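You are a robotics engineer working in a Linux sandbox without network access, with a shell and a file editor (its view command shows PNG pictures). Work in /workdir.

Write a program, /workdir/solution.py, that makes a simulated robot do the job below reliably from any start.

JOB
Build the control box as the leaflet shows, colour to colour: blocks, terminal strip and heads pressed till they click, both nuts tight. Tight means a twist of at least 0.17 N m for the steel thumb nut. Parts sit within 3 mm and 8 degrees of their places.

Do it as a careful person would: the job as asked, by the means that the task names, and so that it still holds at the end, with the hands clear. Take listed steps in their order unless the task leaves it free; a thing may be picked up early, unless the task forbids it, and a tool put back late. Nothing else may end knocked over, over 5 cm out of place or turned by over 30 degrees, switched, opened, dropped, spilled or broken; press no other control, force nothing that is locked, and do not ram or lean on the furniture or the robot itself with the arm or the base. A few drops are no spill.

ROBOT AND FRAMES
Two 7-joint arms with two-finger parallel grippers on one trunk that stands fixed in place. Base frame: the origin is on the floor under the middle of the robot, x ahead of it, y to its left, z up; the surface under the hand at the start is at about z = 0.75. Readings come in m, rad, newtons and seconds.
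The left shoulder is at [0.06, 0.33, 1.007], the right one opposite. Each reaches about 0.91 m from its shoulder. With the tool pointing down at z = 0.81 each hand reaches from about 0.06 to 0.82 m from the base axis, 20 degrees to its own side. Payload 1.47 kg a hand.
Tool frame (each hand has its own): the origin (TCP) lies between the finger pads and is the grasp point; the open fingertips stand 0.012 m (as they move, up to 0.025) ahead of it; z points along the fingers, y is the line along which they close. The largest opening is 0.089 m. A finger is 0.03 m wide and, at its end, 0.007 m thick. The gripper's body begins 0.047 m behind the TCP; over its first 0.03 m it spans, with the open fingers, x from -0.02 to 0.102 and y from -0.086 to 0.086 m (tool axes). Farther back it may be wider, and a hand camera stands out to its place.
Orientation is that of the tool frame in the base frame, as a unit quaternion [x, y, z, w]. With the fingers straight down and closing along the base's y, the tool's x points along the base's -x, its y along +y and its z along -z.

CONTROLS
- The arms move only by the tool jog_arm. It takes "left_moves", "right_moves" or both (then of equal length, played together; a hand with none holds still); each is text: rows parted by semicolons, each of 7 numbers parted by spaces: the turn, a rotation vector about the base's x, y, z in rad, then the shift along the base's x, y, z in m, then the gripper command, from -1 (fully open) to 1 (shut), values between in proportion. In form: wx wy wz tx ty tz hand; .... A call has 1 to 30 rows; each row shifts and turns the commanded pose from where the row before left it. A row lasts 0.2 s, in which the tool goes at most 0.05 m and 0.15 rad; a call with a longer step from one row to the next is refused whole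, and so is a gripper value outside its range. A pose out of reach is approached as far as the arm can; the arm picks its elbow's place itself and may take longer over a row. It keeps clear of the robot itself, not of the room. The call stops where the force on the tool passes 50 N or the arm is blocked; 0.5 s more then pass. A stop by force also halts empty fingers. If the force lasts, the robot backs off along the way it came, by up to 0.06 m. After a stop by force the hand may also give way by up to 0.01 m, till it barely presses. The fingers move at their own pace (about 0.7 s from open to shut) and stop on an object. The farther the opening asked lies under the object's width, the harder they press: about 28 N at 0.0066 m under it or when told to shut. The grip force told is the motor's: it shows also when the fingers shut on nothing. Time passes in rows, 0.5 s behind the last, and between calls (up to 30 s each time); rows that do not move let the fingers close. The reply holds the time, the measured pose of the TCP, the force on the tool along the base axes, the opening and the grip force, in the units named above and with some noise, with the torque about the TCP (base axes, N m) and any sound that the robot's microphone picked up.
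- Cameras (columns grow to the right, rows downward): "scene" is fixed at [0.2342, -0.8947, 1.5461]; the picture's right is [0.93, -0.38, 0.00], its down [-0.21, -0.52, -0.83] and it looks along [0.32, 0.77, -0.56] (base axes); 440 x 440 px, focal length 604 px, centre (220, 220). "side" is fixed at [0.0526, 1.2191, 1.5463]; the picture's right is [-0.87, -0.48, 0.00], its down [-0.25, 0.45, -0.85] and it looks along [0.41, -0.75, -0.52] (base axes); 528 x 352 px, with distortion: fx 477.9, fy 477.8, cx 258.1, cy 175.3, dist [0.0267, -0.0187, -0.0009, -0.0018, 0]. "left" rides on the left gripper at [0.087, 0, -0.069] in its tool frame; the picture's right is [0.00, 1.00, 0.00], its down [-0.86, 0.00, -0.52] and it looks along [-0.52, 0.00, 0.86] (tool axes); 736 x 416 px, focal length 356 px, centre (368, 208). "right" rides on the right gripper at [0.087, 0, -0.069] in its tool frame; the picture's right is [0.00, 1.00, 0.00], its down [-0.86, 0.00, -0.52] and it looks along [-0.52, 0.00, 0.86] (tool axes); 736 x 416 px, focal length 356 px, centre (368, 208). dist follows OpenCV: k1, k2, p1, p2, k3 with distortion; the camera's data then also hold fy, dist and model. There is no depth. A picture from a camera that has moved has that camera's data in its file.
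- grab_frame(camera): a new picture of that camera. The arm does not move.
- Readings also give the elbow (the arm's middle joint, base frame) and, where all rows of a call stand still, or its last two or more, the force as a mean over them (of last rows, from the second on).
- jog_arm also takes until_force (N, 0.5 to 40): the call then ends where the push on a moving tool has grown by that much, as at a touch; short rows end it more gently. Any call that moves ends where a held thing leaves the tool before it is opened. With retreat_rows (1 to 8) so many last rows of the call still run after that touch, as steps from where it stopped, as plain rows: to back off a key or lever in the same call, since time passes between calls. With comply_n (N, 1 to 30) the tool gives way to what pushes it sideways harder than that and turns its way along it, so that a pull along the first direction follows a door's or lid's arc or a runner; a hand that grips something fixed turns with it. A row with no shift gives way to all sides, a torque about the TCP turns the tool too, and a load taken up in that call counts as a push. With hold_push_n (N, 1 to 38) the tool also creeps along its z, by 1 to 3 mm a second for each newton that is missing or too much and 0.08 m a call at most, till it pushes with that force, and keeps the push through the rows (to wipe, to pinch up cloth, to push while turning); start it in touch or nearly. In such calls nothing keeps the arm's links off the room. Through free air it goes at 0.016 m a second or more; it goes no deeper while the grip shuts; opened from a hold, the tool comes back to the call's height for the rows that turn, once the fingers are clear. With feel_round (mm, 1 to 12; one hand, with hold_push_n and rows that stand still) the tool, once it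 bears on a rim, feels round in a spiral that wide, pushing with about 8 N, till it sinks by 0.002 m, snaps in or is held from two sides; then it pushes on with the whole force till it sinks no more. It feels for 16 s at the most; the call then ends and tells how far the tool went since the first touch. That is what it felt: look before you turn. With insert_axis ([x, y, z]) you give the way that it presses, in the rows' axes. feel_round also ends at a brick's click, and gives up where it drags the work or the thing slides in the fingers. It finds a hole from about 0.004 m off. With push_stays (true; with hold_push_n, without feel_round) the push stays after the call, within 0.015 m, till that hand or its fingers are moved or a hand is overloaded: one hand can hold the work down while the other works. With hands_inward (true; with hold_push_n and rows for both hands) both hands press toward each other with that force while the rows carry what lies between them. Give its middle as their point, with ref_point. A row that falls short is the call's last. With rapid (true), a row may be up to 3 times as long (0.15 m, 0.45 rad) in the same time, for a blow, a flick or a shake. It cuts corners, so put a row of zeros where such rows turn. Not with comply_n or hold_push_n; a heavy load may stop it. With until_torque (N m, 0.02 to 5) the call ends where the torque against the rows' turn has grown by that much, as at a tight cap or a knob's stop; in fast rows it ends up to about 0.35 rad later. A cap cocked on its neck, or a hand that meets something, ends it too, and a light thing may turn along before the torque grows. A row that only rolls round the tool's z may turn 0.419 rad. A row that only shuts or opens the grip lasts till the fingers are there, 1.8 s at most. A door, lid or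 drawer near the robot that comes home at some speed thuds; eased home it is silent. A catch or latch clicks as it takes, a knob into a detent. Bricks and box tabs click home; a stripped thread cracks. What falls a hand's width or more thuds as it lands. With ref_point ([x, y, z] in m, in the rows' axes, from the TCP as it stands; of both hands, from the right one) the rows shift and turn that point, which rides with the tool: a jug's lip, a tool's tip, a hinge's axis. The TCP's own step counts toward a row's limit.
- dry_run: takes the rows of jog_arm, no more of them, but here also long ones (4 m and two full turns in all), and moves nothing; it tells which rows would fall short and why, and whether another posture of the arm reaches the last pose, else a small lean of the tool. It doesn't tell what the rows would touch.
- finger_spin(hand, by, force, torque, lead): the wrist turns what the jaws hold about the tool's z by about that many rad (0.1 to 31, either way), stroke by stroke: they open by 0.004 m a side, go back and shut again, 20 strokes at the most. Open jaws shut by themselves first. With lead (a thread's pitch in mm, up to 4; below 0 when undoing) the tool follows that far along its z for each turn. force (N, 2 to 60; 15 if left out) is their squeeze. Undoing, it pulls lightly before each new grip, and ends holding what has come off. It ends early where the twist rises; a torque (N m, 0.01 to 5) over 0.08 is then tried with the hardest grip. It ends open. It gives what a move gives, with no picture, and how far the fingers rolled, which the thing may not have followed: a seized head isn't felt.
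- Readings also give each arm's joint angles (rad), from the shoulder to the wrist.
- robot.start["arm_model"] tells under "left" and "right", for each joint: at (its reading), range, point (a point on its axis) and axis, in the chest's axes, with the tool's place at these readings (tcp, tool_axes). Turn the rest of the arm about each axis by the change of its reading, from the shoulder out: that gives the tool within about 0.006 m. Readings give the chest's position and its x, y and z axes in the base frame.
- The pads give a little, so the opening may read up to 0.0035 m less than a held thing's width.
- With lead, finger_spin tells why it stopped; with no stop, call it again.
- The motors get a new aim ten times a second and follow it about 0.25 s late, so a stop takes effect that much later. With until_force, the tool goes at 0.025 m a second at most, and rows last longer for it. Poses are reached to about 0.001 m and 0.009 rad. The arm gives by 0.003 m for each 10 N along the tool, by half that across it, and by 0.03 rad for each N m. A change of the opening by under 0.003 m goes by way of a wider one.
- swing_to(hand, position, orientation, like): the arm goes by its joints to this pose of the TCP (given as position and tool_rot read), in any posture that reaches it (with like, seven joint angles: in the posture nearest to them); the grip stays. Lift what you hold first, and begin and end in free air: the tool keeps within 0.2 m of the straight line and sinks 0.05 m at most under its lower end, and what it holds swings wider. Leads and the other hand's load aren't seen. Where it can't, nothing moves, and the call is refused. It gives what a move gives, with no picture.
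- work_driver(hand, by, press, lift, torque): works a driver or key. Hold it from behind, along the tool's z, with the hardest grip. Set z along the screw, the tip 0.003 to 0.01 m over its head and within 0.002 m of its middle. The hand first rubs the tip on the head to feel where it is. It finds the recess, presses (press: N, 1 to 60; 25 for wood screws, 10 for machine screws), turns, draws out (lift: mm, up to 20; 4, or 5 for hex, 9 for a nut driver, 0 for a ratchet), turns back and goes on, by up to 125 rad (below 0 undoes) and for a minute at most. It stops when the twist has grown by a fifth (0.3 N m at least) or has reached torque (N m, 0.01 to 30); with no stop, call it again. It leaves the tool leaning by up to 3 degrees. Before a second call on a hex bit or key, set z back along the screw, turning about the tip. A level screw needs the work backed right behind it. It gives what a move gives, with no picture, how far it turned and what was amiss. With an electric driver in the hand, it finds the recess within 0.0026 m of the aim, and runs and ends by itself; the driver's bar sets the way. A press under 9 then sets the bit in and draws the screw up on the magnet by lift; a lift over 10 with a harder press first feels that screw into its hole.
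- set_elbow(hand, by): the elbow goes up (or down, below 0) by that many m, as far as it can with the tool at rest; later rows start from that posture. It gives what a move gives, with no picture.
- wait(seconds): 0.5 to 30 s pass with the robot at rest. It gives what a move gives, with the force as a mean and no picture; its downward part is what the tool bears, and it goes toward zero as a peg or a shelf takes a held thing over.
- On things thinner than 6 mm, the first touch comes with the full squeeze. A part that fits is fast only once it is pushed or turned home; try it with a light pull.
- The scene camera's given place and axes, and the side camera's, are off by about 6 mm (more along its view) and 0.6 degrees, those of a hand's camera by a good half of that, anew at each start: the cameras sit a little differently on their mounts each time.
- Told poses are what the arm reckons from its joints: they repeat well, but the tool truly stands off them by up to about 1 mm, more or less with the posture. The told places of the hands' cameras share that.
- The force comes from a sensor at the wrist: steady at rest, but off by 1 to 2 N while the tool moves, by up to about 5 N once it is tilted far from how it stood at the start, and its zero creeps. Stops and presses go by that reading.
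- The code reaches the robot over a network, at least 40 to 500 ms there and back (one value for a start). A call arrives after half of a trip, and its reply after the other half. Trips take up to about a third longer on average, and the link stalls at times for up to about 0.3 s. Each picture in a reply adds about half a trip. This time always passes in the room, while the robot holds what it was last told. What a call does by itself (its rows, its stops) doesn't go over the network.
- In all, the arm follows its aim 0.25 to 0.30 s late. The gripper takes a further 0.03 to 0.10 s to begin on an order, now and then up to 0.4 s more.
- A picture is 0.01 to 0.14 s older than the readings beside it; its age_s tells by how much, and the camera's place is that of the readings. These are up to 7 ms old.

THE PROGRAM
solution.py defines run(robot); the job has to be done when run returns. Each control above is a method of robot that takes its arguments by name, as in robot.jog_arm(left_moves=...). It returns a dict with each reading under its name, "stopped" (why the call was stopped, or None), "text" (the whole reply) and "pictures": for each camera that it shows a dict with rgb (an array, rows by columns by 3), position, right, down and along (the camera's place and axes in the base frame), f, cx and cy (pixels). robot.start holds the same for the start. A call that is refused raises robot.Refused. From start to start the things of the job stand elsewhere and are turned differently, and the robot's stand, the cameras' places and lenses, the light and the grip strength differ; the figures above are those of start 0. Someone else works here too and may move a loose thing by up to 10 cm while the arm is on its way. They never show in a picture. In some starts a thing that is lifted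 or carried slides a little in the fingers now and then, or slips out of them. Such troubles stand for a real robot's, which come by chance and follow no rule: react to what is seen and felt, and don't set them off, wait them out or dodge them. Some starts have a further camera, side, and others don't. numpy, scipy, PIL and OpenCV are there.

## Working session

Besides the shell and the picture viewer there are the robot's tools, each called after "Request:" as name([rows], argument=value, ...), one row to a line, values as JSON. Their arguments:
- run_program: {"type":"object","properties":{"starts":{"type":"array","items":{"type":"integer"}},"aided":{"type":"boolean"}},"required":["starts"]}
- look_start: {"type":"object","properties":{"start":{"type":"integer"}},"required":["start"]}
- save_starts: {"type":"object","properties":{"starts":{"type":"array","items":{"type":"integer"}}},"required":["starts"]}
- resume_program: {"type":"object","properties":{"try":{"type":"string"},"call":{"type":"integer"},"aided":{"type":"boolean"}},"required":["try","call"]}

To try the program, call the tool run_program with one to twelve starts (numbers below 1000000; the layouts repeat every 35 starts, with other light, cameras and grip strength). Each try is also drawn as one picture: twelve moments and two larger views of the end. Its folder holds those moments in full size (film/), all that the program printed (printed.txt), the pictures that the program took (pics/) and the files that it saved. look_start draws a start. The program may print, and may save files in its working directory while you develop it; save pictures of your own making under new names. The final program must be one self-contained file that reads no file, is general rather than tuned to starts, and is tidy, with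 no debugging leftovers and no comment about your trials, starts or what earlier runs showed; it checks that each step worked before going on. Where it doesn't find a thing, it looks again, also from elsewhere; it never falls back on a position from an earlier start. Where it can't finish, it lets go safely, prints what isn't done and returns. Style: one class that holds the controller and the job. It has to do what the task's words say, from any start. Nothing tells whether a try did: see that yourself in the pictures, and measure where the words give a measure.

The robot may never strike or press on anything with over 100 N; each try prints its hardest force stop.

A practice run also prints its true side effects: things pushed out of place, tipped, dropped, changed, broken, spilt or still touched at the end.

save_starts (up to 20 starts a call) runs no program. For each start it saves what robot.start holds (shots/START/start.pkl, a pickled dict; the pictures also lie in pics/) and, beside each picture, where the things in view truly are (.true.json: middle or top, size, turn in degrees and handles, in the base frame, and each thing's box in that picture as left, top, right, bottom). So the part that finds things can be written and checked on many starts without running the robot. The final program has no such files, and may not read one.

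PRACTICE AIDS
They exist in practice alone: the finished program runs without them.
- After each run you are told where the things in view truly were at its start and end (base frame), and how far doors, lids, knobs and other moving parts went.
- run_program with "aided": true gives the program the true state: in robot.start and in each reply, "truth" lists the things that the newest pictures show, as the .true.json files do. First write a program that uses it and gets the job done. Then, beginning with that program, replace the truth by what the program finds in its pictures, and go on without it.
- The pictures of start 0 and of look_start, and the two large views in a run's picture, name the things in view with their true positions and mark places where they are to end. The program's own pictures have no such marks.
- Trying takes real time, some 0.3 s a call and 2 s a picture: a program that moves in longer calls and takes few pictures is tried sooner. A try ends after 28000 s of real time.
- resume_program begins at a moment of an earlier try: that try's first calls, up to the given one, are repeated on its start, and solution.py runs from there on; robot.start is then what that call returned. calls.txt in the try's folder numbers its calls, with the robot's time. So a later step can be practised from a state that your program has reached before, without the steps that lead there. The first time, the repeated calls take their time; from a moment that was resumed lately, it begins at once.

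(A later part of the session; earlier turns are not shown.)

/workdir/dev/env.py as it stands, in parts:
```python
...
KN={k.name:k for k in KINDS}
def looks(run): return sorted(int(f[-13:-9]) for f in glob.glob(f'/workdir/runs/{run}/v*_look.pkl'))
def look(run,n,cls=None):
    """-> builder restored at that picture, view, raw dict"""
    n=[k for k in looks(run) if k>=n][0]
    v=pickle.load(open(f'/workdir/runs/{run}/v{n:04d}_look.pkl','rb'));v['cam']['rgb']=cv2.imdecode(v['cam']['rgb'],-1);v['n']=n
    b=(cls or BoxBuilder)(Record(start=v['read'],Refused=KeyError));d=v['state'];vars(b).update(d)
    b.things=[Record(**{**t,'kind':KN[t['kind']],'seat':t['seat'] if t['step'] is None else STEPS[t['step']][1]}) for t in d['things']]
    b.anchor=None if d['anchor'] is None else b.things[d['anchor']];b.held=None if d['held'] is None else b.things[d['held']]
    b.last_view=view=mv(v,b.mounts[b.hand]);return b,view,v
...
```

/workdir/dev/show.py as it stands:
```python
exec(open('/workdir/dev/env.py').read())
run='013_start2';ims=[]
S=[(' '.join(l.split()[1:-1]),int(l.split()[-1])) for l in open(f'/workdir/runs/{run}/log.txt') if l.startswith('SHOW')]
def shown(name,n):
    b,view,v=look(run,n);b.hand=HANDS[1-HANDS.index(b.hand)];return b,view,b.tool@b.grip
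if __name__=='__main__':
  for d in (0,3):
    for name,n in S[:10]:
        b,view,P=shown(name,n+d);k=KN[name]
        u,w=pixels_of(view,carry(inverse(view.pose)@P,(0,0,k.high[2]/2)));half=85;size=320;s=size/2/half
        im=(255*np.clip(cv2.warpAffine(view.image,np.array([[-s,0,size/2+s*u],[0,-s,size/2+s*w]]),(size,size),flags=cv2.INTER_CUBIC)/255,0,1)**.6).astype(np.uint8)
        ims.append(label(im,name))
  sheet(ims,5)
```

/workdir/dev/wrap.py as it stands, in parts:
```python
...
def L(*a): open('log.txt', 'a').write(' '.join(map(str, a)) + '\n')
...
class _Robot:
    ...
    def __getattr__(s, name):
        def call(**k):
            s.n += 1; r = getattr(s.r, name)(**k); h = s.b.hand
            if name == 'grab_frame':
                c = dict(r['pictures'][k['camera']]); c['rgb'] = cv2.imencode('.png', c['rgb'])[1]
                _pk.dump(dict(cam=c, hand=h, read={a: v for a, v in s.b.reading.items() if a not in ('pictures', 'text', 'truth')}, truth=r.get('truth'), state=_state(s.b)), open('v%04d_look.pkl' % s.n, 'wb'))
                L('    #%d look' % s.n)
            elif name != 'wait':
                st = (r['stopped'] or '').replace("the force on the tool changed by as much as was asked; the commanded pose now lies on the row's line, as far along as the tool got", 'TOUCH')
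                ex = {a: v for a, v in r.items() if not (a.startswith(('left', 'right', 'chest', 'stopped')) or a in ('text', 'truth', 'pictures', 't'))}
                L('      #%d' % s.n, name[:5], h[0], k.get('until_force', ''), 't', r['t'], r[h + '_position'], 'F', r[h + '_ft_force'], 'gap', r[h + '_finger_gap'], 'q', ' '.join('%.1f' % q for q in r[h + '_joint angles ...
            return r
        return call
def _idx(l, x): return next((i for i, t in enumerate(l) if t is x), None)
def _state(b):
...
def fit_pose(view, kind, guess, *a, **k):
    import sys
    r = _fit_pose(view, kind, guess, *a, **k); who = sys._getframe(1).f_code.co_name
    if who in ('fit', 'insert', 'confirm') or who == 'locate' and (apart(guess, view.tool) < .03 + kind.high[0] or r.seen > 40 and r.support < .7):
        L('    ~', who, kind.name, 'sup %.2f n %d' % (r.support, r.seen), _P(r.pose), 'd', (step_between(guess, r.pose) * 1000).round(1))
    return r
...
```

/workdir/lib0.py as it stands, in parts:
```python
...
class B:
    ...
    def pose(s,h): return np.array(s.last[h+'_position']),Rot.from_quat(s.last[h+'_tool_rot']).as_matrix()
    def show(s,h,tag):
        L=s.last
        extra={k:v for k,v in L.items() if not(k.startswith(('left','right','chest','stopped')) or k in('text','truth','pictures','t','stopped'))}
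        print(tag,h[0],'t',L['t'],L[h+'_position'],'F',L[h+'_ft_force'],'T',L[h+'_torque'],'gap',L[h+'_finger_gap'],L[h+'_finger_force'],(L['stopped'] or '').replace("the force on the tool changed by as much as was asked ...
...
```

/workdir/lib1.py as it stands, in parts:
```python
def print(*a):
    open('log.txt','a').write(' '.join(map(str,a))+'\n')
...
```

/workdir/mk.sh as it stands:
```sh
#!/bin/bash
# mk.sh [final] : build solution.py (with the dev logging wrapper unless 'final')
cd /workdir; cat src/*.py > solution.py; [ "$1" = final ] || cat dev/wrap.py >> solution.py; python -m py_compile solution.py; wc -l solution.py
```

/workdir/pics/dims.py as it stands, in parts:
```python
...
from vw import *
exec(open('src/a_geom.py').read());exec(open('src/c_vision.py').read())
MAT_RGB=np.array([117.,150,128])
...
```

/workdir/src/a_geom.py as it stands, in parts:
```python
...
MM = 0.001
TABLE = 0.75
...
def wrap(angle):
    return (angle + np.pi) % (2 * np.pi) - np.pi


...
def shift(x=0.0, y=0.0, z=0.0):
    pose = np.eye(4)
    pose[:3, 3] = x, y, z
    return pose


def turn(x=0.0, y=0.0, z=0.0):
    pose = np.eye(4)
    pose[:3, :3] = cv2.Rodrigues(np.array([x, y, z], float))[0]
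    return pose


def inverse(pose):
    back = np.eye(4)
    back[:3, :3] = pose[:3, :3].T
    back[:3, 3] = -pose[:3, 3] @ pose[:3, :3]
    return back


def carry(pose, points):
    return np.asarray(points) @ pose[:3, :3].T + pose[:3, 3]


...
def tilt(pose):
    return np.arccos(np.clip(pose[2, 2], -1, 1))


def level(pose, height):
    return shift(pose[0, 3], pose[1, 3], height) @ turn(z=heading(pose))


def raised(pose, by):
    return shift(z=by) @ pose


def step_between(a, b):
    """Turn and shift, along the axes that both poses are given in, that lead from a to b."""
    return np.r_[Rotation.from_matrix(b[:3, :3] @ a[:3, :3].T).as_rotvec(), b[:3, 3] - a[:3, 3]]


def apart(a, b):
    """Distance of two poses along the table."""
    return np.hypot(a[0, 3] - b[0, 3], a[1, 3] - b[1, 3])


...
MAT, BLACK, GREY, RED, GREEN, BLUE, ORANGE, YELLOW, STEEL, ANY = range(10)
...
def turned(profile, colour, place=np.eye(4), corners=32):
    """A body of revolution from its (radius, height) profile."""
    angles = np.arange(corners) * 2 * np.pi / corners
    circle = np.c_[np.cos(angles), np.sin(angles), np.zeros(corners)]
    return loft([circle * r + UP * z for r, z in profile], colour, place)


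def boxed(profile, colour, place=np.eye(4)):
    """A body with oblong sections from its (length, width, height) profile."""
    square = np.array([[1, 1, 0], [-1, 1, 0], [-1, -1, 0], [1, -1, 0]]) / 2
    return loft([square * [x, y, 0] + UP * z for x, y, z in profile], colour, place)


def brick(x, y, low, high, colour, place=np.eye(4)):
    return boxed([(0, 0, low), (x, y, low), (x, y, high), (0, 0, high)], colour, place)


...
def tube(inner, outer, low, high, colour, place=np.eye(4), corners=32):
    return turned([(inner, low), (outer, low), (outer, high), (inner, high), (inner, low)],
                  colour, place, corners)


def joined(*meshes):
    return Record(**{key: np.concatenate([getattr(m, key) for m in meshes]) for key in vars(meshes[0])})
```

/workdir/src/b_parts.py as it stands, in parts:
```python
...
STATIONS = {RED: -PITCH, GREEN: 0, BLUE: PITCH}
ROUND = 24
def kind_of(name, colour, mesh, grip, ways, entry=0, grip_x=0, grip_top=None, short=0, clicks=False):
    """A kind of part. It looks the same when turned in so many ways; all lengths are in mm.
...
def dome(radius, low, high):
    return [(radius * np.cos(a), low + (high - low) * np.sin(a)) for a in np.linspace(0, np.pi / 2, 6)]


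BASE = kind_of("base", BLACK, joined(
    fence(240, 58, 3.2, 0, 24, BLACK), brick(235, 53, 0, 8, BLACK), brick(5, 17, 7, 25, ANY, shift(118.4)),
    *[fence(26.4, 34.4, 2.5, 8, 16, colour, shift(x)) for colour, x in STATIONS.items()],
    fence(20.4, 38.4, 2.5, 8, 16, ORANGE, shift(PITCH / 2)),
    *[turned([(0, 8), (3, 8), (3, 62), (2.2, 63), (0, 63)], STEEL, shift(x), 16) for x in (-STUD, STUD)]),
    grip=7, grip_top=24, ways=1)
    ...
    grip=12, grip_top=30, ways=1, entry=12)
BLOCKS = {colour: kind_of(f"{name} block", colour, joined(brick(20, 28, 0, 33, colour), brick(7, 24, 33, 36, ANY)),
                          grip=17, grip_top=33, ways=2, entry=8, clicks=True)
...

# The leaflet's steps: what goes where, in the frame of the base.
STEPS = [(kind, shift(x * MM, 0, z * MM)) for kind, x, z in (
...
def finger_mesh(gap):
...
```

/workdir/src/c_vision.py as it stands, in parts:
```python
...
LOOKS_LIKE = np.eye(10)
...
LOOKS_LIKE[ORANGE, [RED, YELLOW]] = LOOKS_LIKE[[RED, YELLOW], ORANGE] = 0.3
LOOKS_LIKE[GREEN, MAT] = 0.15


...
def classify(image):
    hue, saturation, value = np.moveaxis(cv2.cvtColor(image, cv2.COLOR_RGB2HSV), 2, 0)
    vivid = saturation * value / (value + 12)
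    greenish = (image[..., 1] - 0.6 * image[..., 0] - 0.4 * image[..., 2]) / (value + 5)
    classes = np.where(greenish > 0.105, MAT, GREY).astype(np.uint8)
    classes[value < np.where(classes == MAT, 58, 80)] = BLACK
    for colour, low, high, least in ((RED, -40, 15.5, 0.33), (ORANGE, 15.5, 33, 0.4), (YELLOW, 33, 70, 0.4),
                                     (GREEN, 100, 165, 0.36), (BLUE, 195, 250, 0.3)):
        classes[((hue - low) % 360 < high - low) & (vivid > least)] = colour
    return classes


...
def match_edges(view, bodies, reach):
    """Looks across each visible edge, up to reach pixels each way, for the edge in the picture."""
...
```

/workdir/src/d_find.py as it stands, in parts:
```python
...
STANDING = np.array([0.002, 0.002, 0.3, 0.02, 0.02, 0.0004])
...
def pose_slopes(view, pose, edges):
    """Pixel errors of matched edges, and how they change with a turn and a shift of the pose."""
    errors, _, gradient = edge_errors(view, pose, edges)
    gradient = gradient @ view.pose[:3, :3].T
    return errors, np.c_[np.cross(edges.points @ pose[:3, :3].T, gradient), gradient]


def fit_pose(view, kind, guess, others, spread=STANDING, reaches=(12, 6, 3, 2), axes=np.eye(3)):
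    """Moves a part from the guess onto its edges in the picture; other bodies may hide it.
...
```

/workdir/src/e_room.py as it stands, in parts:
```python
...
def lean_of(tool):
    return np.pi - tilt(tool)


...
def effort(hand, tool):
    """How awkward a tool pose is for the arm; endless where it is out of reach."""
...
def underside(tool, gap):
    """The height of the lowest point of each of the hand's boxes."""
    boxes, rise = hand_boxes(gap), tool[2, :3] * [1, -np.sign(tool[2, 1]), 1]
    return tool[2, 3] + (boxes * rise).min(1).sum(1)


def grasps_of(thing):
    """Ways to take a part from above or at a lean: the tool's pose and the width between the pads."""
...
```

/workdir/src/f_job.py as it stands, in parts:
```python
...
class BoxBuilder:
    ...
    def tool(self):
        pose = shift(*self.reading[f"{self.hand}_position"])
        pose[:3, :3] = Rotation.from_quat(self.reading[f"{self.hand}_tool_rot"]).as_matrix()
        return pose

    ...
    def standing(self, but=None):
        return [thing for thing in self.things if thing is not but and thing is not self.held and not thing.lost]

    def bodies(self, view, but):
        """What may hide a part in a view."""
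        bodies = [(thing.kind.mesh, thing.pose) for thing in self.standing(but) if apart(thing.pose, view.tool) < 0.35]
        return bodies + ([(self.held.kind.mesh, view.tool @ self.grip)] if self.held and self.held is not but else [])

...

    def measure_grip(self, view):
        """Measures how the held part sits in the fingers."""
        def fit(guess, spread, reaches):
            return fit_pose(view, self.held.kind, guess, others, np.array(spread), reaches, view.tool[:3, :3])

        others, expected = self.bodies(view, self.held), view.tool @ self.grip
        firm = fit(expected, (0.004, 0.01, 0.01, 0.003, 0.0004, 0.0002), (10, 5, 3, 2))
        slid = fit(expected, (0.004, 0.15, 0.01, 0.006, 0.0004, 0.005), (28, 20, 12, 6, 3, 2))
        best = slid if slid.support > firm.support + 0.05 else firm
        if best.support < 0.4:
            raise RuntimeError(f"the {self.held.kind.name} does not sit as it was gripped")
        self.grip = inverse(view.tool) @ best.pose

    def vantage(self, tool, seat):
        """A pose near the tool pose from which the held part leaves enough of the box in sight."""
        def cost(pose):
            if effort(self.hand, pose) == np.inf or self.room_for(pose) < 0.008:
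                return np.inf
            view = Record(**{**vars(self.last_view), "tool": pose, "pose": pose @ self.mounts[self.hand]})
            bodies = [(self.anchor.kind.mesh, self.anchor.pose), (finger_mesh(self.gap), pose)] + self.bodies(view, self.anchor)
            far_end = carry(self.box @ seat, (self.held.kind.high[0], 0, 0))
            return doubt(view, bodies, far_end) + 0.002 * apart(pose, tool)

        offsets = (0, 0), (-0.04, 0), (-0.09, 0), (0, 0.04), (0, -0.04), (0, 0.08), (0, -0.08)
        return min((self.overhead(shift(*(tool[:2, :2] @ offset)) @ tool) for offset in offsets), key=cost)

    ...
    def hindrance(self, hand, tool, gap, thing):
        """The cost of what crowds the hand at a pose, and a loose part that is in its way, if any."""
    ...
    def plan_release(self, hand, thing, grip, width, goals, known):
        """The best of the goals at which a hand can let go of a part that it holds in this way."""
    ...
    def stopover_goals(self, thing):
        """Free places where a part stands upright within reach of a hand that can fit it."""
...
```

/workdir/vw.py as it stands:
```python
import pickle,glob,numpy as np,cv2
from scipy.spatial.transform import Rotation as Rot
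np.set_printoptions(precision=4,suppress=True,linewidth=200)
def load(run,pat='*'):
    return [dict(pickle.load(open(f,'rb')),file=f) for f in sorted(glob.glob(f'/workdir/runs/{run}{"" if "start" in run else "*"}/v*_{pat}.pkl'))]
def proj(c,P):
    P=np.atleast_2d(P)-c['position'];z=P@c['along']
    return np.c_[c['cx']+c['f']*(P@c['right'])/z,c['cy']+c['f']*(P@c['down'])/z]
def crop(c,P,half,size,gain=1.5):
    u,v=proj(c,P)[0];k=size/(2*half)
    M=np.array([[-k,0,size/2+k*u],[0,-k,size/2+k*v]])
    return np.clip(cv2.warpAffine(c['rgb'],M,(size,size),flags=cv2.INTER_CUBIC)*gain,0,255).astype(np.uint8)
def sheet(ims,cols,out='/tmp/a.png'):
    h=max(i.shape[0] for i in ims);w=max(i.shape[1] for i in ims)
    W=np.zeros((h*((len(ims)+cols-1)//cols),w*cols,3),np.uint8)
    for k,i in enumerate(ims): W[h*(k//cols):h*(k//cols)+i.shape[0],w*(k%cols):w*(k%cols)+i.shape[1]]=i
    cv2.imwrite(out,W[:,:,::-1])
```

View /tmp/a.png

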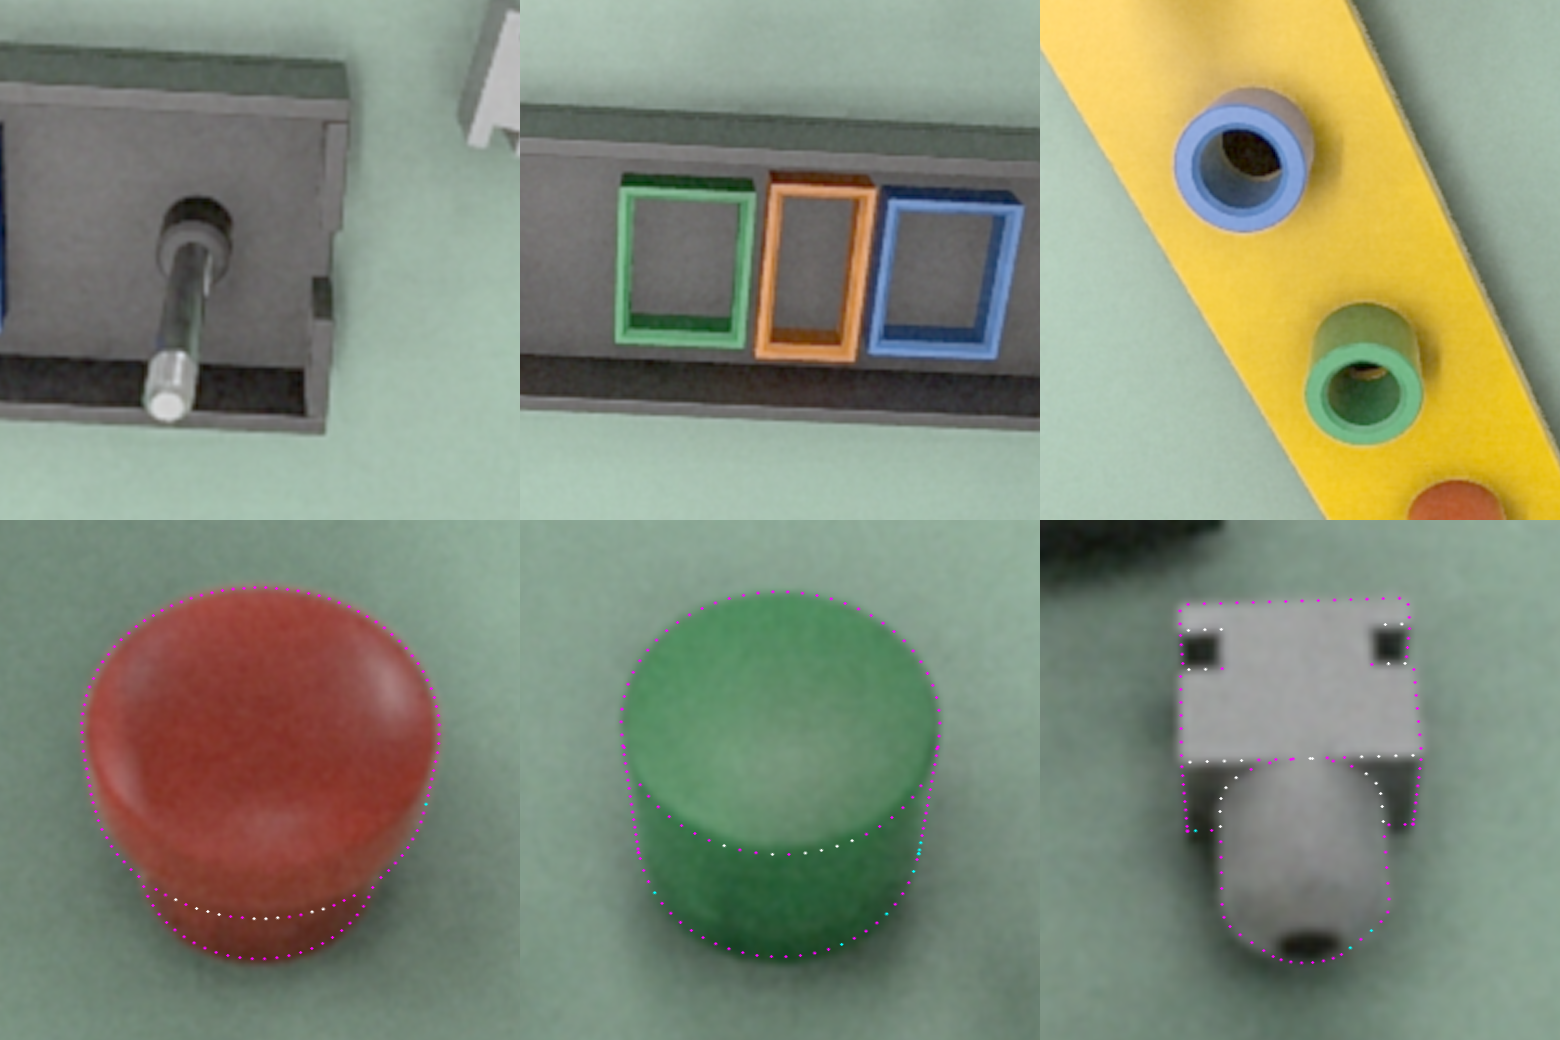

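```bash
cd /workdir && export OMP_NUM_THREADS=1 OPENBLAS_NUM_THREADS=1 && python - <<'EOF'
import re
p='src/c_vision.py';s=open(p).read()
s=s.replace("""LOOKS_LIKE[GREEN, MAT] = 0.15
""","""LOOKS_LIKE[GREEN, MAT] = LOOKS_LIKE[BLUE, GREY] = LOOKS_LIKE[[RED, GREEN, BLUE], BLACK] = 0.2
""")
s=s.replace("(GREEN, 100, 165, 0.36)","(GREEN, 75, 165, 0.36)")
open(p,'w').write(s)
EOF
sed -n '/pick mushroom/,/pick start/p' runs/013_start2/log.txt | grep -o '#[0-9]* jog_a r.*gap [0-9.]*' | awk '{print $1,$NF}' | tr '\n' ' '
cat > dev/shape.py <<'EOF'
exec(open('/workdir/dev/env.py').read())
from scipy.spatial import cKDTree
def disc(r,lo,hi,y): return turned([(0,lo),(r,lo),(r,hi),(0,hi)],GREY,shift(y=y),12)
def cham(x,y,h,c,colour): return boxed([(0,0,0),(x-2,y-2,0),(x,y,1),(x,y,h-c),(x-2*c,y-2*c,h),(0,0,h)],colour)
M={
 'block':(lambda c,x,y,h,sy,sr,sh,br,bh: joined(cham(x,y,h,1,c),disc(sr,h,sh,sy),disc(sr,h,sh,-sy),disc(br,h,bh,0)),[20,28,34,9.5,3,35,3,36]),
 'terminal strip':(lambda c,x,y,h,sy,sr,sh: joined(cham(x,y,h,1,c),*[disc(sr,h,sh,k*sy) for k in (-1,0,1)]),[14,32,30,10,3,31.5]),
 'thumb nut':(lambda c,rh,zh,r,h,ri: turned([(ri,0),(rh,0),(rh,zh),(r,zh),(r,h),(ri,h),(ri,0)],STEEL),[6,4.5,12,15,3.2]),
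 'collar':(lambda c,ri,r,h,ch: turned([(ri+ch,0),(r,0),(r,h),(ri+ch,h),(ri,h-ch),(ri,ch),(ri+ch,0)],BLACK),[12.7,20,10,1]),
 'plunger':(lambda c,r,h,ch: turned([(0,0),(r-ch,0),(r,ch),(r,h-ch),(r-ch,h),(0,h)],GREY,corners=24),[7,40,1]),
 'pilot lamp':(lambda c,r,z,d,h: joined(turned([(0,0),(r-1,0),(r,1),(r,z),(0,z)],STEEL,corners=24),turned([(0,z),(r,z)]+dome(r,d,h),YELLOW,corners=24)),[7,28,36,40]),
 'mushroom head':(lambda c,r,z1,R1,R2,z2,r3,z3,z4: turned([(0,0),(r,0),(r,z1),(R1,z1),(R2,z2),(r3,z3),(0,z4)],RED),[15.7,22,20,20,31,16,33.5,34]),
 'start head':(lambda c,r,h,r2,h2: turned([(0,0),(r,0),(r,h),(r2,h2),(0,h2+.3)],GREEN),[15.7,24,14.5,25]),
 'lamp lens':(lambda c,r,d,h: turned([(0,0),(r,0)]+dome(r,d,h),BLUE),[15.7,20,33.5]),
 'cable gland':(lambda c,a,b,d,e,w,h,r,zc,n1,r2,n2: joined(brick(b-a,w,0,h,GREY,shift((a+b)/2)),brick(e-d,w,0,h,GREY,shift((d+e)/2)),brick(6,14,0,h+.2,ANY,shift(-11.1)),
      turned([(0,e),(r,e),(r,n1),(r2,n2),(0,n2)],GREY,shift(z=zc)@turn(y=np.pi/2),24)),[-16.5,-13.5,-8.9,1.4,22,15.5,7.7,7.8,13,4,16.5]),
 'cover':(lambda c,x,y,h,ri,r,H,p: joined(brick(x,y,0,h,YELLOW),*[tube(ri,r,h,H,col,shift(k/52*p)) for col,k in STATIONS.items()]),[240,58,30,8.5,12,50,52]),
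}
obs={k:[] for k in M};key=lambda k:'block' if 'block' in k.name else k.name
for run in sys.argv[1:]:
    last=None
    for n in looks(run)[16:]:
        b,view,v=look(run,n);view.image=view.image.astype(np.float16)
        if b.held and last is None and b.held.kind is not BASE: obs[key(b.held.kind)].append([view,b.held.kind,view.tool@b.grip,np.array((0.004,0.01,0.01,0.003,0.0004,0.0004)),view.tool[:3,:3],b.bodies(view,b.held),'held'])
        last=b.held
        if not b.held:
            for t in b.standing():
                if t.seat is None and apart(t.pose,view.tool)<.012 and view.tool[2,3]<.9: obs[key(t.kind)].append([view,t.kind,level(t.pose,TABLE),STANDING,np.eye(3),b.bodies(view,t),'table'])
exec(open('/workdir/dev/show.py').read().split('\n',1)[1].split('if __name')[0])
for name,n in S[:10]:
    for d in (0,3):
        b,view,P=shown(name,n+d)
        if name!='mushroom head': obs[key(KN[name])].append([view,KN[name],P,np.array([.01,.01,.01,.002,.002,.002]),np.eye(3),[(finger_mesh(b.gap),b.tool)],'shown'])
for k,(f,p0) in M.items():
    p=np.array(p0,float);O=obs[k][:14]+obs[k][14:][-2:]
    for o in O: o[0].image=o[0].image.astype(np.float32)
    for it in range(5):
        H=np.eye(len(p))/1.5**2;g=(p-p0)/1.5**2;sup=[]
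        for view,kind,guess,spread,axes,others,tag in O:
            K=Record(**{**vars(kind),'mesh':f(kind.colour,*p)});fit=fit_pose(view,K,guess,others,spread,(10,5,3,2),axes);sup.append('%s%.2f'%(tag[0],fit.support))
            e=match_edges(view,[(K.mesh,fit.pose),view.fingers]+others,3);err,sl=pose_slopes(view,fit.pose,e)
            dist,i=cKDTree(K.mesh.points).query(e.points);w=e.weight*(dist<1e-6)/(1+err**2)*4
            J=[]
            for j in range(len(p)):
                q=p.copy();q[j]+=1e-5;m=f(kind.colour,*q)
                J.append(((m.points[i]-K.mesh.points[i])/1e-5@fit.pose[:3,:3].T*sl[:,3:]).sum(1) if len(m.points)==len(K.mesh.points) else 0*err)
            J=np.array(J).T;B=np.kron(np.eye(2),axes)*spread;A=sl@B;st=np.linalg.solve(B,step_between(guess,fit.pose))
            Haa=A.T@(A*w[:,None])+np.eye(6);Hja=J.T@(A*w[:,None])
            H+=J.T@(J*w[:,None])-Hja@np.linalg.solve(Haa,Hja.T);g+=J.T@(w*err)-Hja@np.linalg.solve(Haa,A.T@(w*err)+st)
        p-=np.linalg.solve(H,g)
    print(k,p.round(2),'+-',np.sqrt(np.diag(np.linalg.inv(H))).round(1),' '.join(sup));obs[k]=None
EOF
python dev/shape.py 013_start2 012_start2 012_start20 012_start5
```

```text
#229 0.0208 #230 0.054 #233 0.054 #234 0.054 #235 0.0396 #236 0.0392 #237 0.0388 #248 0.0388 #249 0.0392 #250 0.0388 #251 0.0456 #252 0.0456 block [20.1  28.31 34.27  9.19  2.76 35.13  2.85 36.1 ] +- [0.  0.  0.1 0.  0.  0.1 0.  0.1] t0.82 t0.79 h0.83 t0.13 t0.81 h0.78 t0.69 t0.80 h0.81 t0.62 t0.83 h0.78 t0.65 t0.80 s0.87 s0.92
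terminal strip [13.61 32.15 32.43 10.11  2.93 33.04] +- [0.1 0.  0.1 0.  0.  0.1] t0.79 t0.78 h0.57 t0.60 t0.78 h0.74 t0.79 h0.66 t0.67 t0.82 h0.81 t0.81 h0.80 t0.82 s0.85 s0.87
thumb nut [ 6.34  4.33 11.77 15.78  3.3 ] +- [0.  0.1 0.  0.1 0. ] t0.81 t0.79 h0.64 t0.82 h0.67 t0.00 s0.47 s0.65
collar [12.78 20.01  9.07  0.44] +- [0.1 0.1 0.4 0.2] t0.62 s0.50 s0.59
plunger [ 7.17 41.03  1.49] +- [0.1 0.8 0.2] t0.84 s0.88 s0.88
pilot lamp [ 6.73 25.16 33.72 41.94] +- [0.  0.2 0.6 0.6] t0.71 s0.83 s0.66
mushroom head [16.11 21.55 19.41 19.58 31.39 16.   33.5  34.  ] +- [0.3 1.1 0.2 0.2 1.  1.5 1.5 1.5] t0.87
start head [15.69 23.67 14.5  25.  ] +- [0.1 1.1 1.5 1.5] t0.68 s0.75 s0.88
lamp lens [15.65 18.4  32.31] +- [0.1 0.9 0.9] t0.65 s0.44 s0.73
cable gland [-16.55 -13.3   -8.66   1.33  22.42  15.16   7.92   7.04  12.71   5.04  15.6 ] +- [0.5 0.5 0.5 0.5 0.  0.1 0.  0.1 0.5 0.1 0.5] t0.83 t0.82 h0.71 t0.50 t0.80 h0.58 t0.84 h0.57 t0.57 t0.73 t0.79 h0.89 t0.72 s0.52 s0.46
cover [238.6   57.45  30.77   8.62  11.89  50.27  52.07] +- [0.9 0.2 0.4 0.  0.  0.3 0.2] t0.74 h0.60 t0.06 t0.81 h0.59 t0.79 h0.56
```

```bash
cd /workdir && export OMP_NUM_THREADS=1 OPENBLAS_NUM_THREADS=1 && python - <<'EOF'
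p='src/b_parts.py';s=open(p).read()
a=s.index('BLOCKS = {');b=s.index("# The leaflet's steps")
s=s[:a]+'''BLOCKS = {colour: kind_of(f"{name} block", colour, terminals(20, 28.2, 34, colour, 9.2, (1, 2, 1)),
                          grip=19, grip_top=33, ways=2, entry=8, clicks=True)
          for name, colour in (("red", RED), ("green", GREEN), ("blue", BLUE))}
STRIP = kind_of("terminal strip", ORANGE, terminals(14, 32.2, 31, ORANGE, 10.1, (1, 1, 1)),
                grip=19, grip_top=30, ways=2, entry=8, clicks=True)
GLAND = kind_of("cable gland", GREY, joined(
    brick(3.1, 22.2, 0, 15.5, GREY, shift(-15)), brick(10.1, 22.2, 0, 15.5, GREY, shift(-3.7)),
    brick(6, 14, 0, 15.7, ANY, shift(-11.1)),
    turned([(0, 1.4), (7.8, 1.4), (7.8, 13), (4.6, 16.2), (0, 16.2)], GREY, shift(z=7.7) @ turn(y=np.pi / 2), 24)),
    grip=3, grip_x=7.5, ways=1, entry=17)
NUT = kind_of("thumb nut", GREY,
              turned([(3.2, 0), (6.1, 0), (6.1, 4.3), (11.9, 4.3), (11.9, 15), (3.2, 15), (3.2, 0)], STEEL),
              grip=4.5, ways=ROUND, entry=9, short=6)
COLLAR = kind_of("collar", BLACK, tube(12.8, 20, 0, 9.8, BLACK), grip=2.5, ways=ROUND, entry=20)
PLUNGER = kind_of("plunger", GREY, turned([(0, 0), (6, 0), (7, 1), (7, 39), (6, 40), (0, 40)], GREY, corners=24),
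                  grip=27, ways=ROUND, entry=30, short=6)
LAMP = kind_of("pilot lamp", YELLOW, joined(
    turned([(0, 0), (6, 0), (6.9, 1), (6.9, 25), (0, 25)], STEEL, corners=24),
    turned([(0, 25), (6.9, 25)] + dome(6.9, 34, 40.5), YELLOW, corners=24)),
    grip=26, grip_top=36, ways=ROUND, entry=30, short=7)
HEADS = {colour: kind_of(name, colour, turned([(0, 9), (12.5, 9), (12.5, 0), (15.7, 0)] + profile, colour),
                         grip=grip, grip_top=top, ways=ROUND, entry=9, clicks=True)
         for name, colour, grip, top, profile in (
             ("mushroom head", RED, 15, 31, [(15.7, 22), (19.8, 22), (19.7, 31.4), (16, 33.5), (0, 34)]),
             ("start head", GREEN, 8, 24, [(15.7, 24), (14.5, 25), (0, 25.3)]),
             ("lamp lens", BLUE, 6, 20, dome(15.7, 19, 33)))}

'''+s[b:]
s=s.replace('''BASE = kind_of("base"''','''def terminals(x, y, z, colour, pitch, heights):
    """A chamfered block with three screw heads or buttons on top."""
    body = boxed([(0, 0, 0), (x - 2, y - 2, 0), (x, y, 1), (x, y, z - 1), (x - 2, y - 2, z), (0, 0, z)], colour)
    return joined(body, *[tube(0, 2.85, z, z + height, GREY, shift(y=pitch * (index - 1)), 12)
                          for index, height in enumerate(heights)])


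BASE = kind_of("base"''')
open(p,'w').write(s)
p='src/f_job.py';s=open(p).read()
a=s.index('    def measure_grip');b=s.index("    def vantage")
s=s[:a]+'''    def measure_grip(self, view):
        """Measures how the held part sits in the fingers: as it was gripped, or slid along the pads."""
        def fit(sunk, spread):
            return fit_pose(view, self.held.kind, raised(expected, -sunk), others, np.array(spread), (10, 5, 3, 2), axes)

        others, expected = self.bodies(view, self.held), view.tool @ self.grip
        axes = level(view.tool, 0)[:3, :3]
        best = fit(0, (0.01, 0.01, 0.01, 0.001, 0.0004, 0.0001))
        if apart(best.pose, expected) > 0.9 * MM or best.support < 0.5:
            best = max((fit(sunk * MM, (0.03, 0.08, 0.02, 0.001, 0.0006, 0.003)) for sunk in (0, 2, 4, 7, 10, -3)),
                       key=lambda fit: fit.support)
        if best.support < 0.35:
            raise RuntimeError(f"the {self.held.kind.name} does not sit as it was gripped")
        self.grip = inverse(view.tool) @ best.pose

'''+s[b:]
open(p,'w').write(s)
p='dev/wrap.py';s=open(p).read()
s=s.replace("""                L('    #%d look' % s.n)""","""                L('    #%d look' % s.n, _held_truth(s.b, r))""")
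s=s.replace("def _idx(l, x)",'''_TN = {'base':'control box base','cover':'control box cover','red block':'contact block','green block':'contact block','blue block':'contact block','thumb nut':'steel thumb nut','collar':'button collar','mushroom head':'stop mushroom','start head':'start button head'}
_TRUTH = []
def _err(kind, pose, frame=np.eye(4)):
    mid = carry(pose, (0, 0, kind.high[2] / 2))
    c = [t for t in _TRUTH if t['name'] == _TN.get(kind.name, kind.name)]
    if not c: return ''
    t = min(c, key=lambda t: np.linalg.norm(t['centre'] - mid))
    return 'ERR %s tilt %s' % (((mid - t['centre']) @ frame[:3, :3] * 1000).round(1), t['tilt'])
def _held_truth(b, r):
    _TRUTH[:] = r.get('truth') or []
    return 'held ' + _err(b.held.kind, b.tool @ b.grip, level(b.tool, 0)) if b.held else ''
def _idx(l, x)''')
s=s.replace("'d', (step_between(guess, r.pose) * 1000).round(1))","'d', (step_between(guess, r.pose) * 1000).round(1), _err(kind, r.pose, level(view.tool, 0)))")
s=s.replace("(apart(guess, view.tool) < .03 + kind.high[0] or r.seen > 40 and r.support < .7)","(apart(guess, view.tool) < .03 + kind.high[0] or r.seen > 40 and r.support < .5)")
open(p,'w').write(s)
EOF
python - <<'EOF'
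exec(open('/workdir/dev/env.py').read())
b,view,v=look('012_start2',247)
t=[t for t in b.things if t.kind is NUT and tilt(t.pose)>2][0]
G=b.stopover_goals(t);print(len(G),sorted(round(g.cost,2) for g in G)[::20])
import collections
C=collections.Counter()
for g in grasps_of(t):
    h='right';e=effort(h,g.tool);hc=b.hindrance(h,g.tool,g.width+.014,t)[0]
    grip=inverse(g.tool)@t.pose
    r=b.plan_release(h,t,grip,g.width,G,{}) if lean_of(g.tool)>.5 else Record(cost=np.inf)
    C[(round(lean_of(g.tool),2),round(g.tool[2,0],1),e<np.inf,hc<np.inf,r.cost<np.inf,tuple(((underside(g.tool,.03)-TABLE)*1000).round().astype(int)))]+=1
for k in sorted(C): print(*k[:5],np.array(k[5]),C[k])
EOF
./mk.sh
```

```text
144 [np.float64(0.13), np.float64(0.15), np.float64(0.17), np.float64(0.19), np.float64(0.24), np.float64(0.31), np.float64(0.65), np.float64(0.68)]
0.0 0.0 False False False [  1  11  37  51  72  85 105] 3
0.0 0.0 True False False [  1  11  37  51  72  85 105] 17
0.0 0.0 True True False [  1  11  37  51  72  85 105] 4
0.25 -0.2 False False False [ 1 12 35 48 48 57 93] 3
0.25 -0.2 True False False [ 1 12 35 48 48 57 93] 15
0.25 -0.2 True True False [ 1 12 35 48 48 57 93] 6
0.25 0.2 False False False [ 1 12 35 48 68 75 93] 3
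0.25 0.2 True False False [ 1 12 35 48 68 75 93] 13
0.25 0.2 True True False [ 1 12 35 48 68 75 93] 8
0.45 0.4 False False False [ 1 13 32 44 62 63 80] 5
0.45 0.4 True False False [ 1 13 32 43 62 63 80] 3
0.45 0.4 True False False [ 1 13 32 44 62 63 80] 9
0.45 0.4 True True False [ 1 13 32 43 62 63 80] 3
0.45 0.4 True True False [ 1 13 32 44 62 63 80] 4
0.52 -0.5 False False False [ 1 13 31 42 19 23 74] 1
0.52 -0.5 False False True [ 1 13 31 42 19 23 74] 1
0.52 -0.5 False True False [ 1 13 31 42 19 23 74] 1
0.52 -0.5 True False False [ 1 13 31 42 19 23 74] 14
0.52 -0.5 True True False [ 1 13 31 42 19 23 74] 7
0.62 0.6 False False False [ 1 13 29 38 55 52 65] 1
0.62 0.6 False False False [ 1 13 29 38 55 52 66] 4
0.62 0.6 True False False [ 1 13 29 38 55 52 65] 6
0.62 0.6 True False False [ 1 13 29 38 55 52 66] 5
0.62 0.6 True True False [ 1 13 29 38 55 52 65] 7
0.62 0.6 True True False [ 1 13 29 38 55 52 66] 1
0.78 0.7 False False False [ 1 13 25 33 47 39 50] 5
0.78 0.7 True False False [ 1 13 25 33 47 39 50] 10
0.78 0.7 True True False [ 1 13 25 33 47 39 50] 9
0.92 0.8 False False False [ 1 12 21 27 38 27 36] 5
0.92 0.8 True False False [ 1 12 21 27 38 27 36] 8
0.92 0.8 True False True [ 1 12 21 27 38 27 36] 1
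0.92 0.8 True True False [ 1 12 21 27 38 27 36] 10
1.05 0.9 False False False [ 1 12 17 21 30 16 22] 5
1.05 0.9 True False False [ 1 12 17 21 30 16 22] 8
1.05 0.9 True False True [ 1 12 17 21 30 16 22] 1
1.05 0.9 True True False [ 1 12 17 21 30 16 22] 10
1412 solution.py
```

Request:
run_program(starts=[5,3,17,7], aided=true)

```text
start 5: the program ran to its end; ended at 1072 s after 442 calls; force stops 0; side effects: none; picture: runs/014_start5/film.png
truly, at the start (base frame, m): control box base middle [0.467, 0.101, 0.781], turned 92.0 degrees; cable gland middle [0.465, 0.348, 0.758], turned -111.0 degrees; control box cover middle [0.586, 0.34, 0.775], turned -101.0 degrees; button collar middle [0.65, -0.033, 0.755], turned -77.0 degrees; plunger middle [0.631, -0.187, 0.77], turned 97.0 degrees; button collar middle [0.36, 0.034, 0.755], turned -122.0 degrees; plunger middle [0.34, -0.144, 0.77], turned -45.0 degrees; button collar middle [0.684, -0.134, 0.755], turned 128.0 degrees; pilot lamp middle [0.402, 0.117, 0.77], turned 1.0 degrees; contact block middle [0.438, 0.277, 0.768], turned 18.0 degrees; contact block middle [0.449, 0.513, 0.768], turned -86.0 degrees; contact block middle [0.453, 0.402, 0.768], turned -174.0 degrees; terminal strip middle [0.358, 0.161, 0.766], turned -131.0 degrees; steel thumb nut middle [0.474, -0.087, 0.757], turned -47.0 degrees; steel thumb nut middle [0.487, -0.178, 0.757], turned -41.0 degrees; stop mushroom middle [0.679, 0.155, 0.767], turned -2.0 degrees
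truly, at the end (base frame, m): control box base middle [0.464, 0.098, 0.781], turned 89.0 degrees; cable gland middle [0.465, 0.227, 0.765], turned 89.0 degrees; control box cover middle [0.463, 0.099, 0.799], turned 89.0 degrees; button collar middle [0.65, -0.033, 0.755], turned -77.0 degrees; plunger middle [0.631, -0.187, 0.77], turned 97.0 degrees; button collar middle [0.36, 0.034, 0.755], turned -122.0 degrees; plunger middle [0.34, -0.144, 0.77], turned -45.0 degrees; button collar middle [0.684, -0.134, 0.755], turned 128.0 degrees; pilot lamp middle [0.402, 0.117, 0.77], turned 1.0 degrees; contact block middle [0.463, 0.046, 0.776], turned -90.0 degrees; contact block middle [0.464, 0.098, 0.776], turned -90.0 degrees; contact block middle [0.464, 0.15, 0.776], turned 89.0 degrees; terminal strip middle [0.464, 0.124, 0.774], turned -90.0 degrees; steel thumb nut middle [0.474, -0.087, 0.757], turned -47.0 degrees; steel thumb nut middle [0.463, 0.001, 0.811], turned 121.0 degrees; stop mushroom middle [0.679, 0.155, 0.767], turned -2.0 degrees
Stopped, as the thumb nut is nowhere to be seen. Not fitted: thumb nut, thumb nut, collar, collar, collar, plunger, plunger, pilot lamp, mushroom head, start head, lamp lens.

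start 3: the program ran to its end; ended at 1069 s after 509 calls; force stops 0; side effects: none; picture: runs/014_start3/film.png
truly, at the start (base frame, m): control box base middle [0.412, -0.157, 0.781], turned -99.0 degrees; cable gland middle [0.519, 0.143, 0.758], turned 2.0 degrees; control box cover middle [0.673, 0.242, 0.775], turned 87.0 degrees; button collar middle [0.519, -0.26, 0.755], turned -165.0 degrees; plunger middle [0.6, -0.104, 0.77], turned 169.0 degrees; button collar middle [0.508, -0.141, 0.755], turned 25.0 degrees; plunger middle [0.42, 0.029, 0.77], turned -8.0 degrees; button collar middle [0.646, -0.353, 0.755], turned -16.0 degrees; pilot lamp middle [0.603, 0.01, 0.77], turned -160.0 degrees; contact block middle [0.509, -0.076, 0.768], turned -91.0 degrees; contact block middle [0.418, 0.357, 0.768], turned -90.0 degrees; contact block middle [0.49, 0.259, 0.768], turned 87.0 degrees; terminal strip middle [0.441, 0.266, 0.766], turned -50.0 degrees; steel thumb nut middle [0.558, 0.057, 0.757], turned 106.0 degrees; steel thumb nut middle [0.645, -0.197, 0.757], turned -7.0 degrees; stop mushroom middle [0.67, -0.067, 0.767], turned -17.0 degrees
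truly, at the end (base frame, m): control box base middle [0.408, -0.141, 0.781], turned -96.0 degrees; cable gland middle [0.395, -0.27, 0.765], turned -96.0 degrees; control box cover middle [0.408, -0.142, 0.799], turned -96.0 degrees; button collar middle [0.409, -0.143, 0.809], turned -126.0 degrees; plunger middle [0.409, -0.142, 0.814], turned 166.0 degrees; button collar middle [0.403, -0.193, 0.809], turned 49.0 degrees; plunger middle [0.414, -0.09, 0.814], turned -16.0 degrees; button collar middle [0.414, -0.091, 0.809], turned 31.0 degrees; pilot lamp middle [0.403, -0.194, 0.814], turned -164.0 degrees; contact block middle [0.413, -0.09, 0.776], turned -96.0 degrees; contact block middle [0.408, -0.141, 0.776], turned -96.0 degrees; steel thumb nut middle [0.417, -0.045, 0.811], turned 47.0 degrees; steel thumb nut middle [0.398, -0.238, 0.811], turned 8.0 degrees; stop mushroom middle [0.414, -0.091, 0.832], turned -8.0 degrees; start button head middle [0.408, -0.142, 0.828], turned 68.0 degrees; lamp lens middle [0.403, -0.194, 0.832], turned 132.0 degrees
The control box is built.

start 17: the program ran to its end; ended at 1182 s after 535 calls; force stops 0; side effects: none; picture: runs/014_start17/film.png
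truly, at the start (base frame, m): control box base middle [0.683, 0.032, 0.781], turned 14.0 degrees; cable gland middle [0.624, 0.381, 0.758], turned 112.0 degrees; control box cover middle [0.724, 0.369, 0.775], turned -105.0 degrees; button collar middle [0.796, -0.09, 0.755], turned 111.0 degrees; plunger middle [0.522, 0.105, 0.77], turned -70.0 degrees; button collar middle [0.474, -0.198, 0.755], turned -12.0 degrees; plunger middle [0.83, -0.169, 0.77], turned 135.0 degrees; button collar middle [0.707, -0.358, 0.755], turned -48.0 degrees; pilot lamp middle [0.662, -0.056, 0.77], turned 175.0 degrees; contact block middle [0.587, 0.218, 0.768], turned 100.0 degrees; contact block middle [0.518, 0.048, 0.768], turned -109.0 degrees; contact block middle [0.632, 0.127, 0.768], turned -40.0 degrees; terminal strip middle [0.73, 0.205, 0.766], turned -170.0 degrees; steel thumb nut middle [0.6, -0.074, 0.757], turned 88.0 degrees; steel thumb nut middle [0.54, -0.06, 0.757], turned -162.0 degrees; stop mushroom middle [0.701, -0.172, 0.767], turned 113.0 degrees
truly, at the end (base frame, m): control box base middle [0.462, -0.025, 0.781], turned -80.0 degrees; cable gland middle [0.483, -0.152, 0.765], turned -80.0 degrees; control box cover middle [0.462, -0.025, 0.799], turned -81.0 degrees; button collar middle [0.471, -0.076, 0.809], turned -165.0 degrees; plunger middle [0.453, 0.026, 0.814], turned -76.0 degrees; button collar middle [0.454, 0.026, 0.809], turned 14.0 degrees; plunger middle [0.462, -0.026, 0.814], turned 156.0 degrees; button collar middle [0.462, -0.025, 0.809], turned 22.0 degrees; pilot lamp middle [0.471, -0.077, 0.814], turned -176.0 degrees; contact block middle [0.453, 0.027, 0.776], turned 99.0 degrees; contact block middle [0.462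, -0.025, 0.776], turned -81.0 degrees; contact block middle [0.47, -0.076, 0.776], turned -81.0 degrees; terminal strip middle [0.466, -0.05, 0.774], turned 100.0 degrees; steel thumb nut middle [0.446, 0.071, 0.811], turned 48.0 degrees; steel thumb nut middle [0.478, -0.12, 0.811], turned 124.0 degrees; stop mushroom middle [0.454, 0.026, 0.832], turned 138.0 degrees
The control box is built.

start 7: the program ran to its end; ended at 1226 s after 576 calls; force stops 0; side effects: none; picture: runs/014_start7/film.png
truly, at the start (base frame, m): control box base middle [0.4, 0.148, 0.781], turned -98.0 degrees; cable gland middle [0.457, 0.374, 0.758], turned -96.0 degrees; control box cover middle [0.73, 0.337, 0.775], turned -98.0 degrees; button collar middle [0.511, 0.26, 0.755], turned -53.0 degrees; plunger middle [0.447, -0.071, 0.77], turned -133.0 degrees; button collar middle [0.615, 0.118, 0.755], turned 128.0 degrees; plunger middle [0.57, 0.279, 0.77], turned 26.0 degrees; button collar middle [0.46, -0.197, 0.755], turned 164.0 degrees; pilot lamp middle [0.646, 0.037, 0.77], turned -30.0 degrees; contact block middle [0.536, 0.094, 0.768], turned 164.0 degrees; contact block middle [0.533, 0.183, 0.768], turned -107.0 degrees; contact block middle [0.515, 0.358, 0.768], turned 152.0 degrees; terminal strip middle [0.605, 0.488, 0.766], turned 80.0 degrees; steel thumb nut middle [0.484, 0.005, 0.757], turned 19.0 degrees; steel thumb nut middle [0.649, -0.086, 0.757], turned 108.0 degrees; stop mushroom middle [0.559, -0.159, 0.767], turned 150.0 degrees
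truly, at the end (base frame, m): control box base middle [0.401, 0.151, 0.781], turned -97.0 degrees; cable gland middle [0.385, 0.023, 0.765], turned -97.0 degrees; control box cover middle [0.401, 0.151, 0.799], turned -97.0 degrees; button collar middle [0.402, 0.15, 0.809], turned -107.0 degrees; plunger middle [0.408, 0.203, 0.814], turned -108.0 degrees; button collar middle [0.395, 0.099, 0.809], turned 75.0 degrees; plunger middle [0.401, 0.151, 0.814], turned 5.0 degrees; button collar middle [0.408, 0.203, 0.809], turned -159.0 degrees; pilot lamp middle [0.395, 0.1, 0.814], turned -39.0 degrees; contact block middle [0.407, 0.203, 0.776], turned -97.0 degrees; contact block middle [0.401, 0.151, 0.776], turned -97.0 degrees; contact block middle [0.394, 0.1, 0.776], turned 83.0 degrees; terminal strip middle [0.397, 0.125, 0.774], turned -98.0 degrees; steel thumb nut middle [0.413, 0.247, 0.811], turned -24.0 degrees; steel thumb nut middle [0.388, 0.055, 0.811], turned -25.0 degrees; stop mushroom middle [0.559, -0.159, 0.767], turned 150.0 degrees
Stopped, as the pilot lamp is nowhere to be seen. Not fitted: pilot lamp, mushroom head, start head, lamp lens.
```

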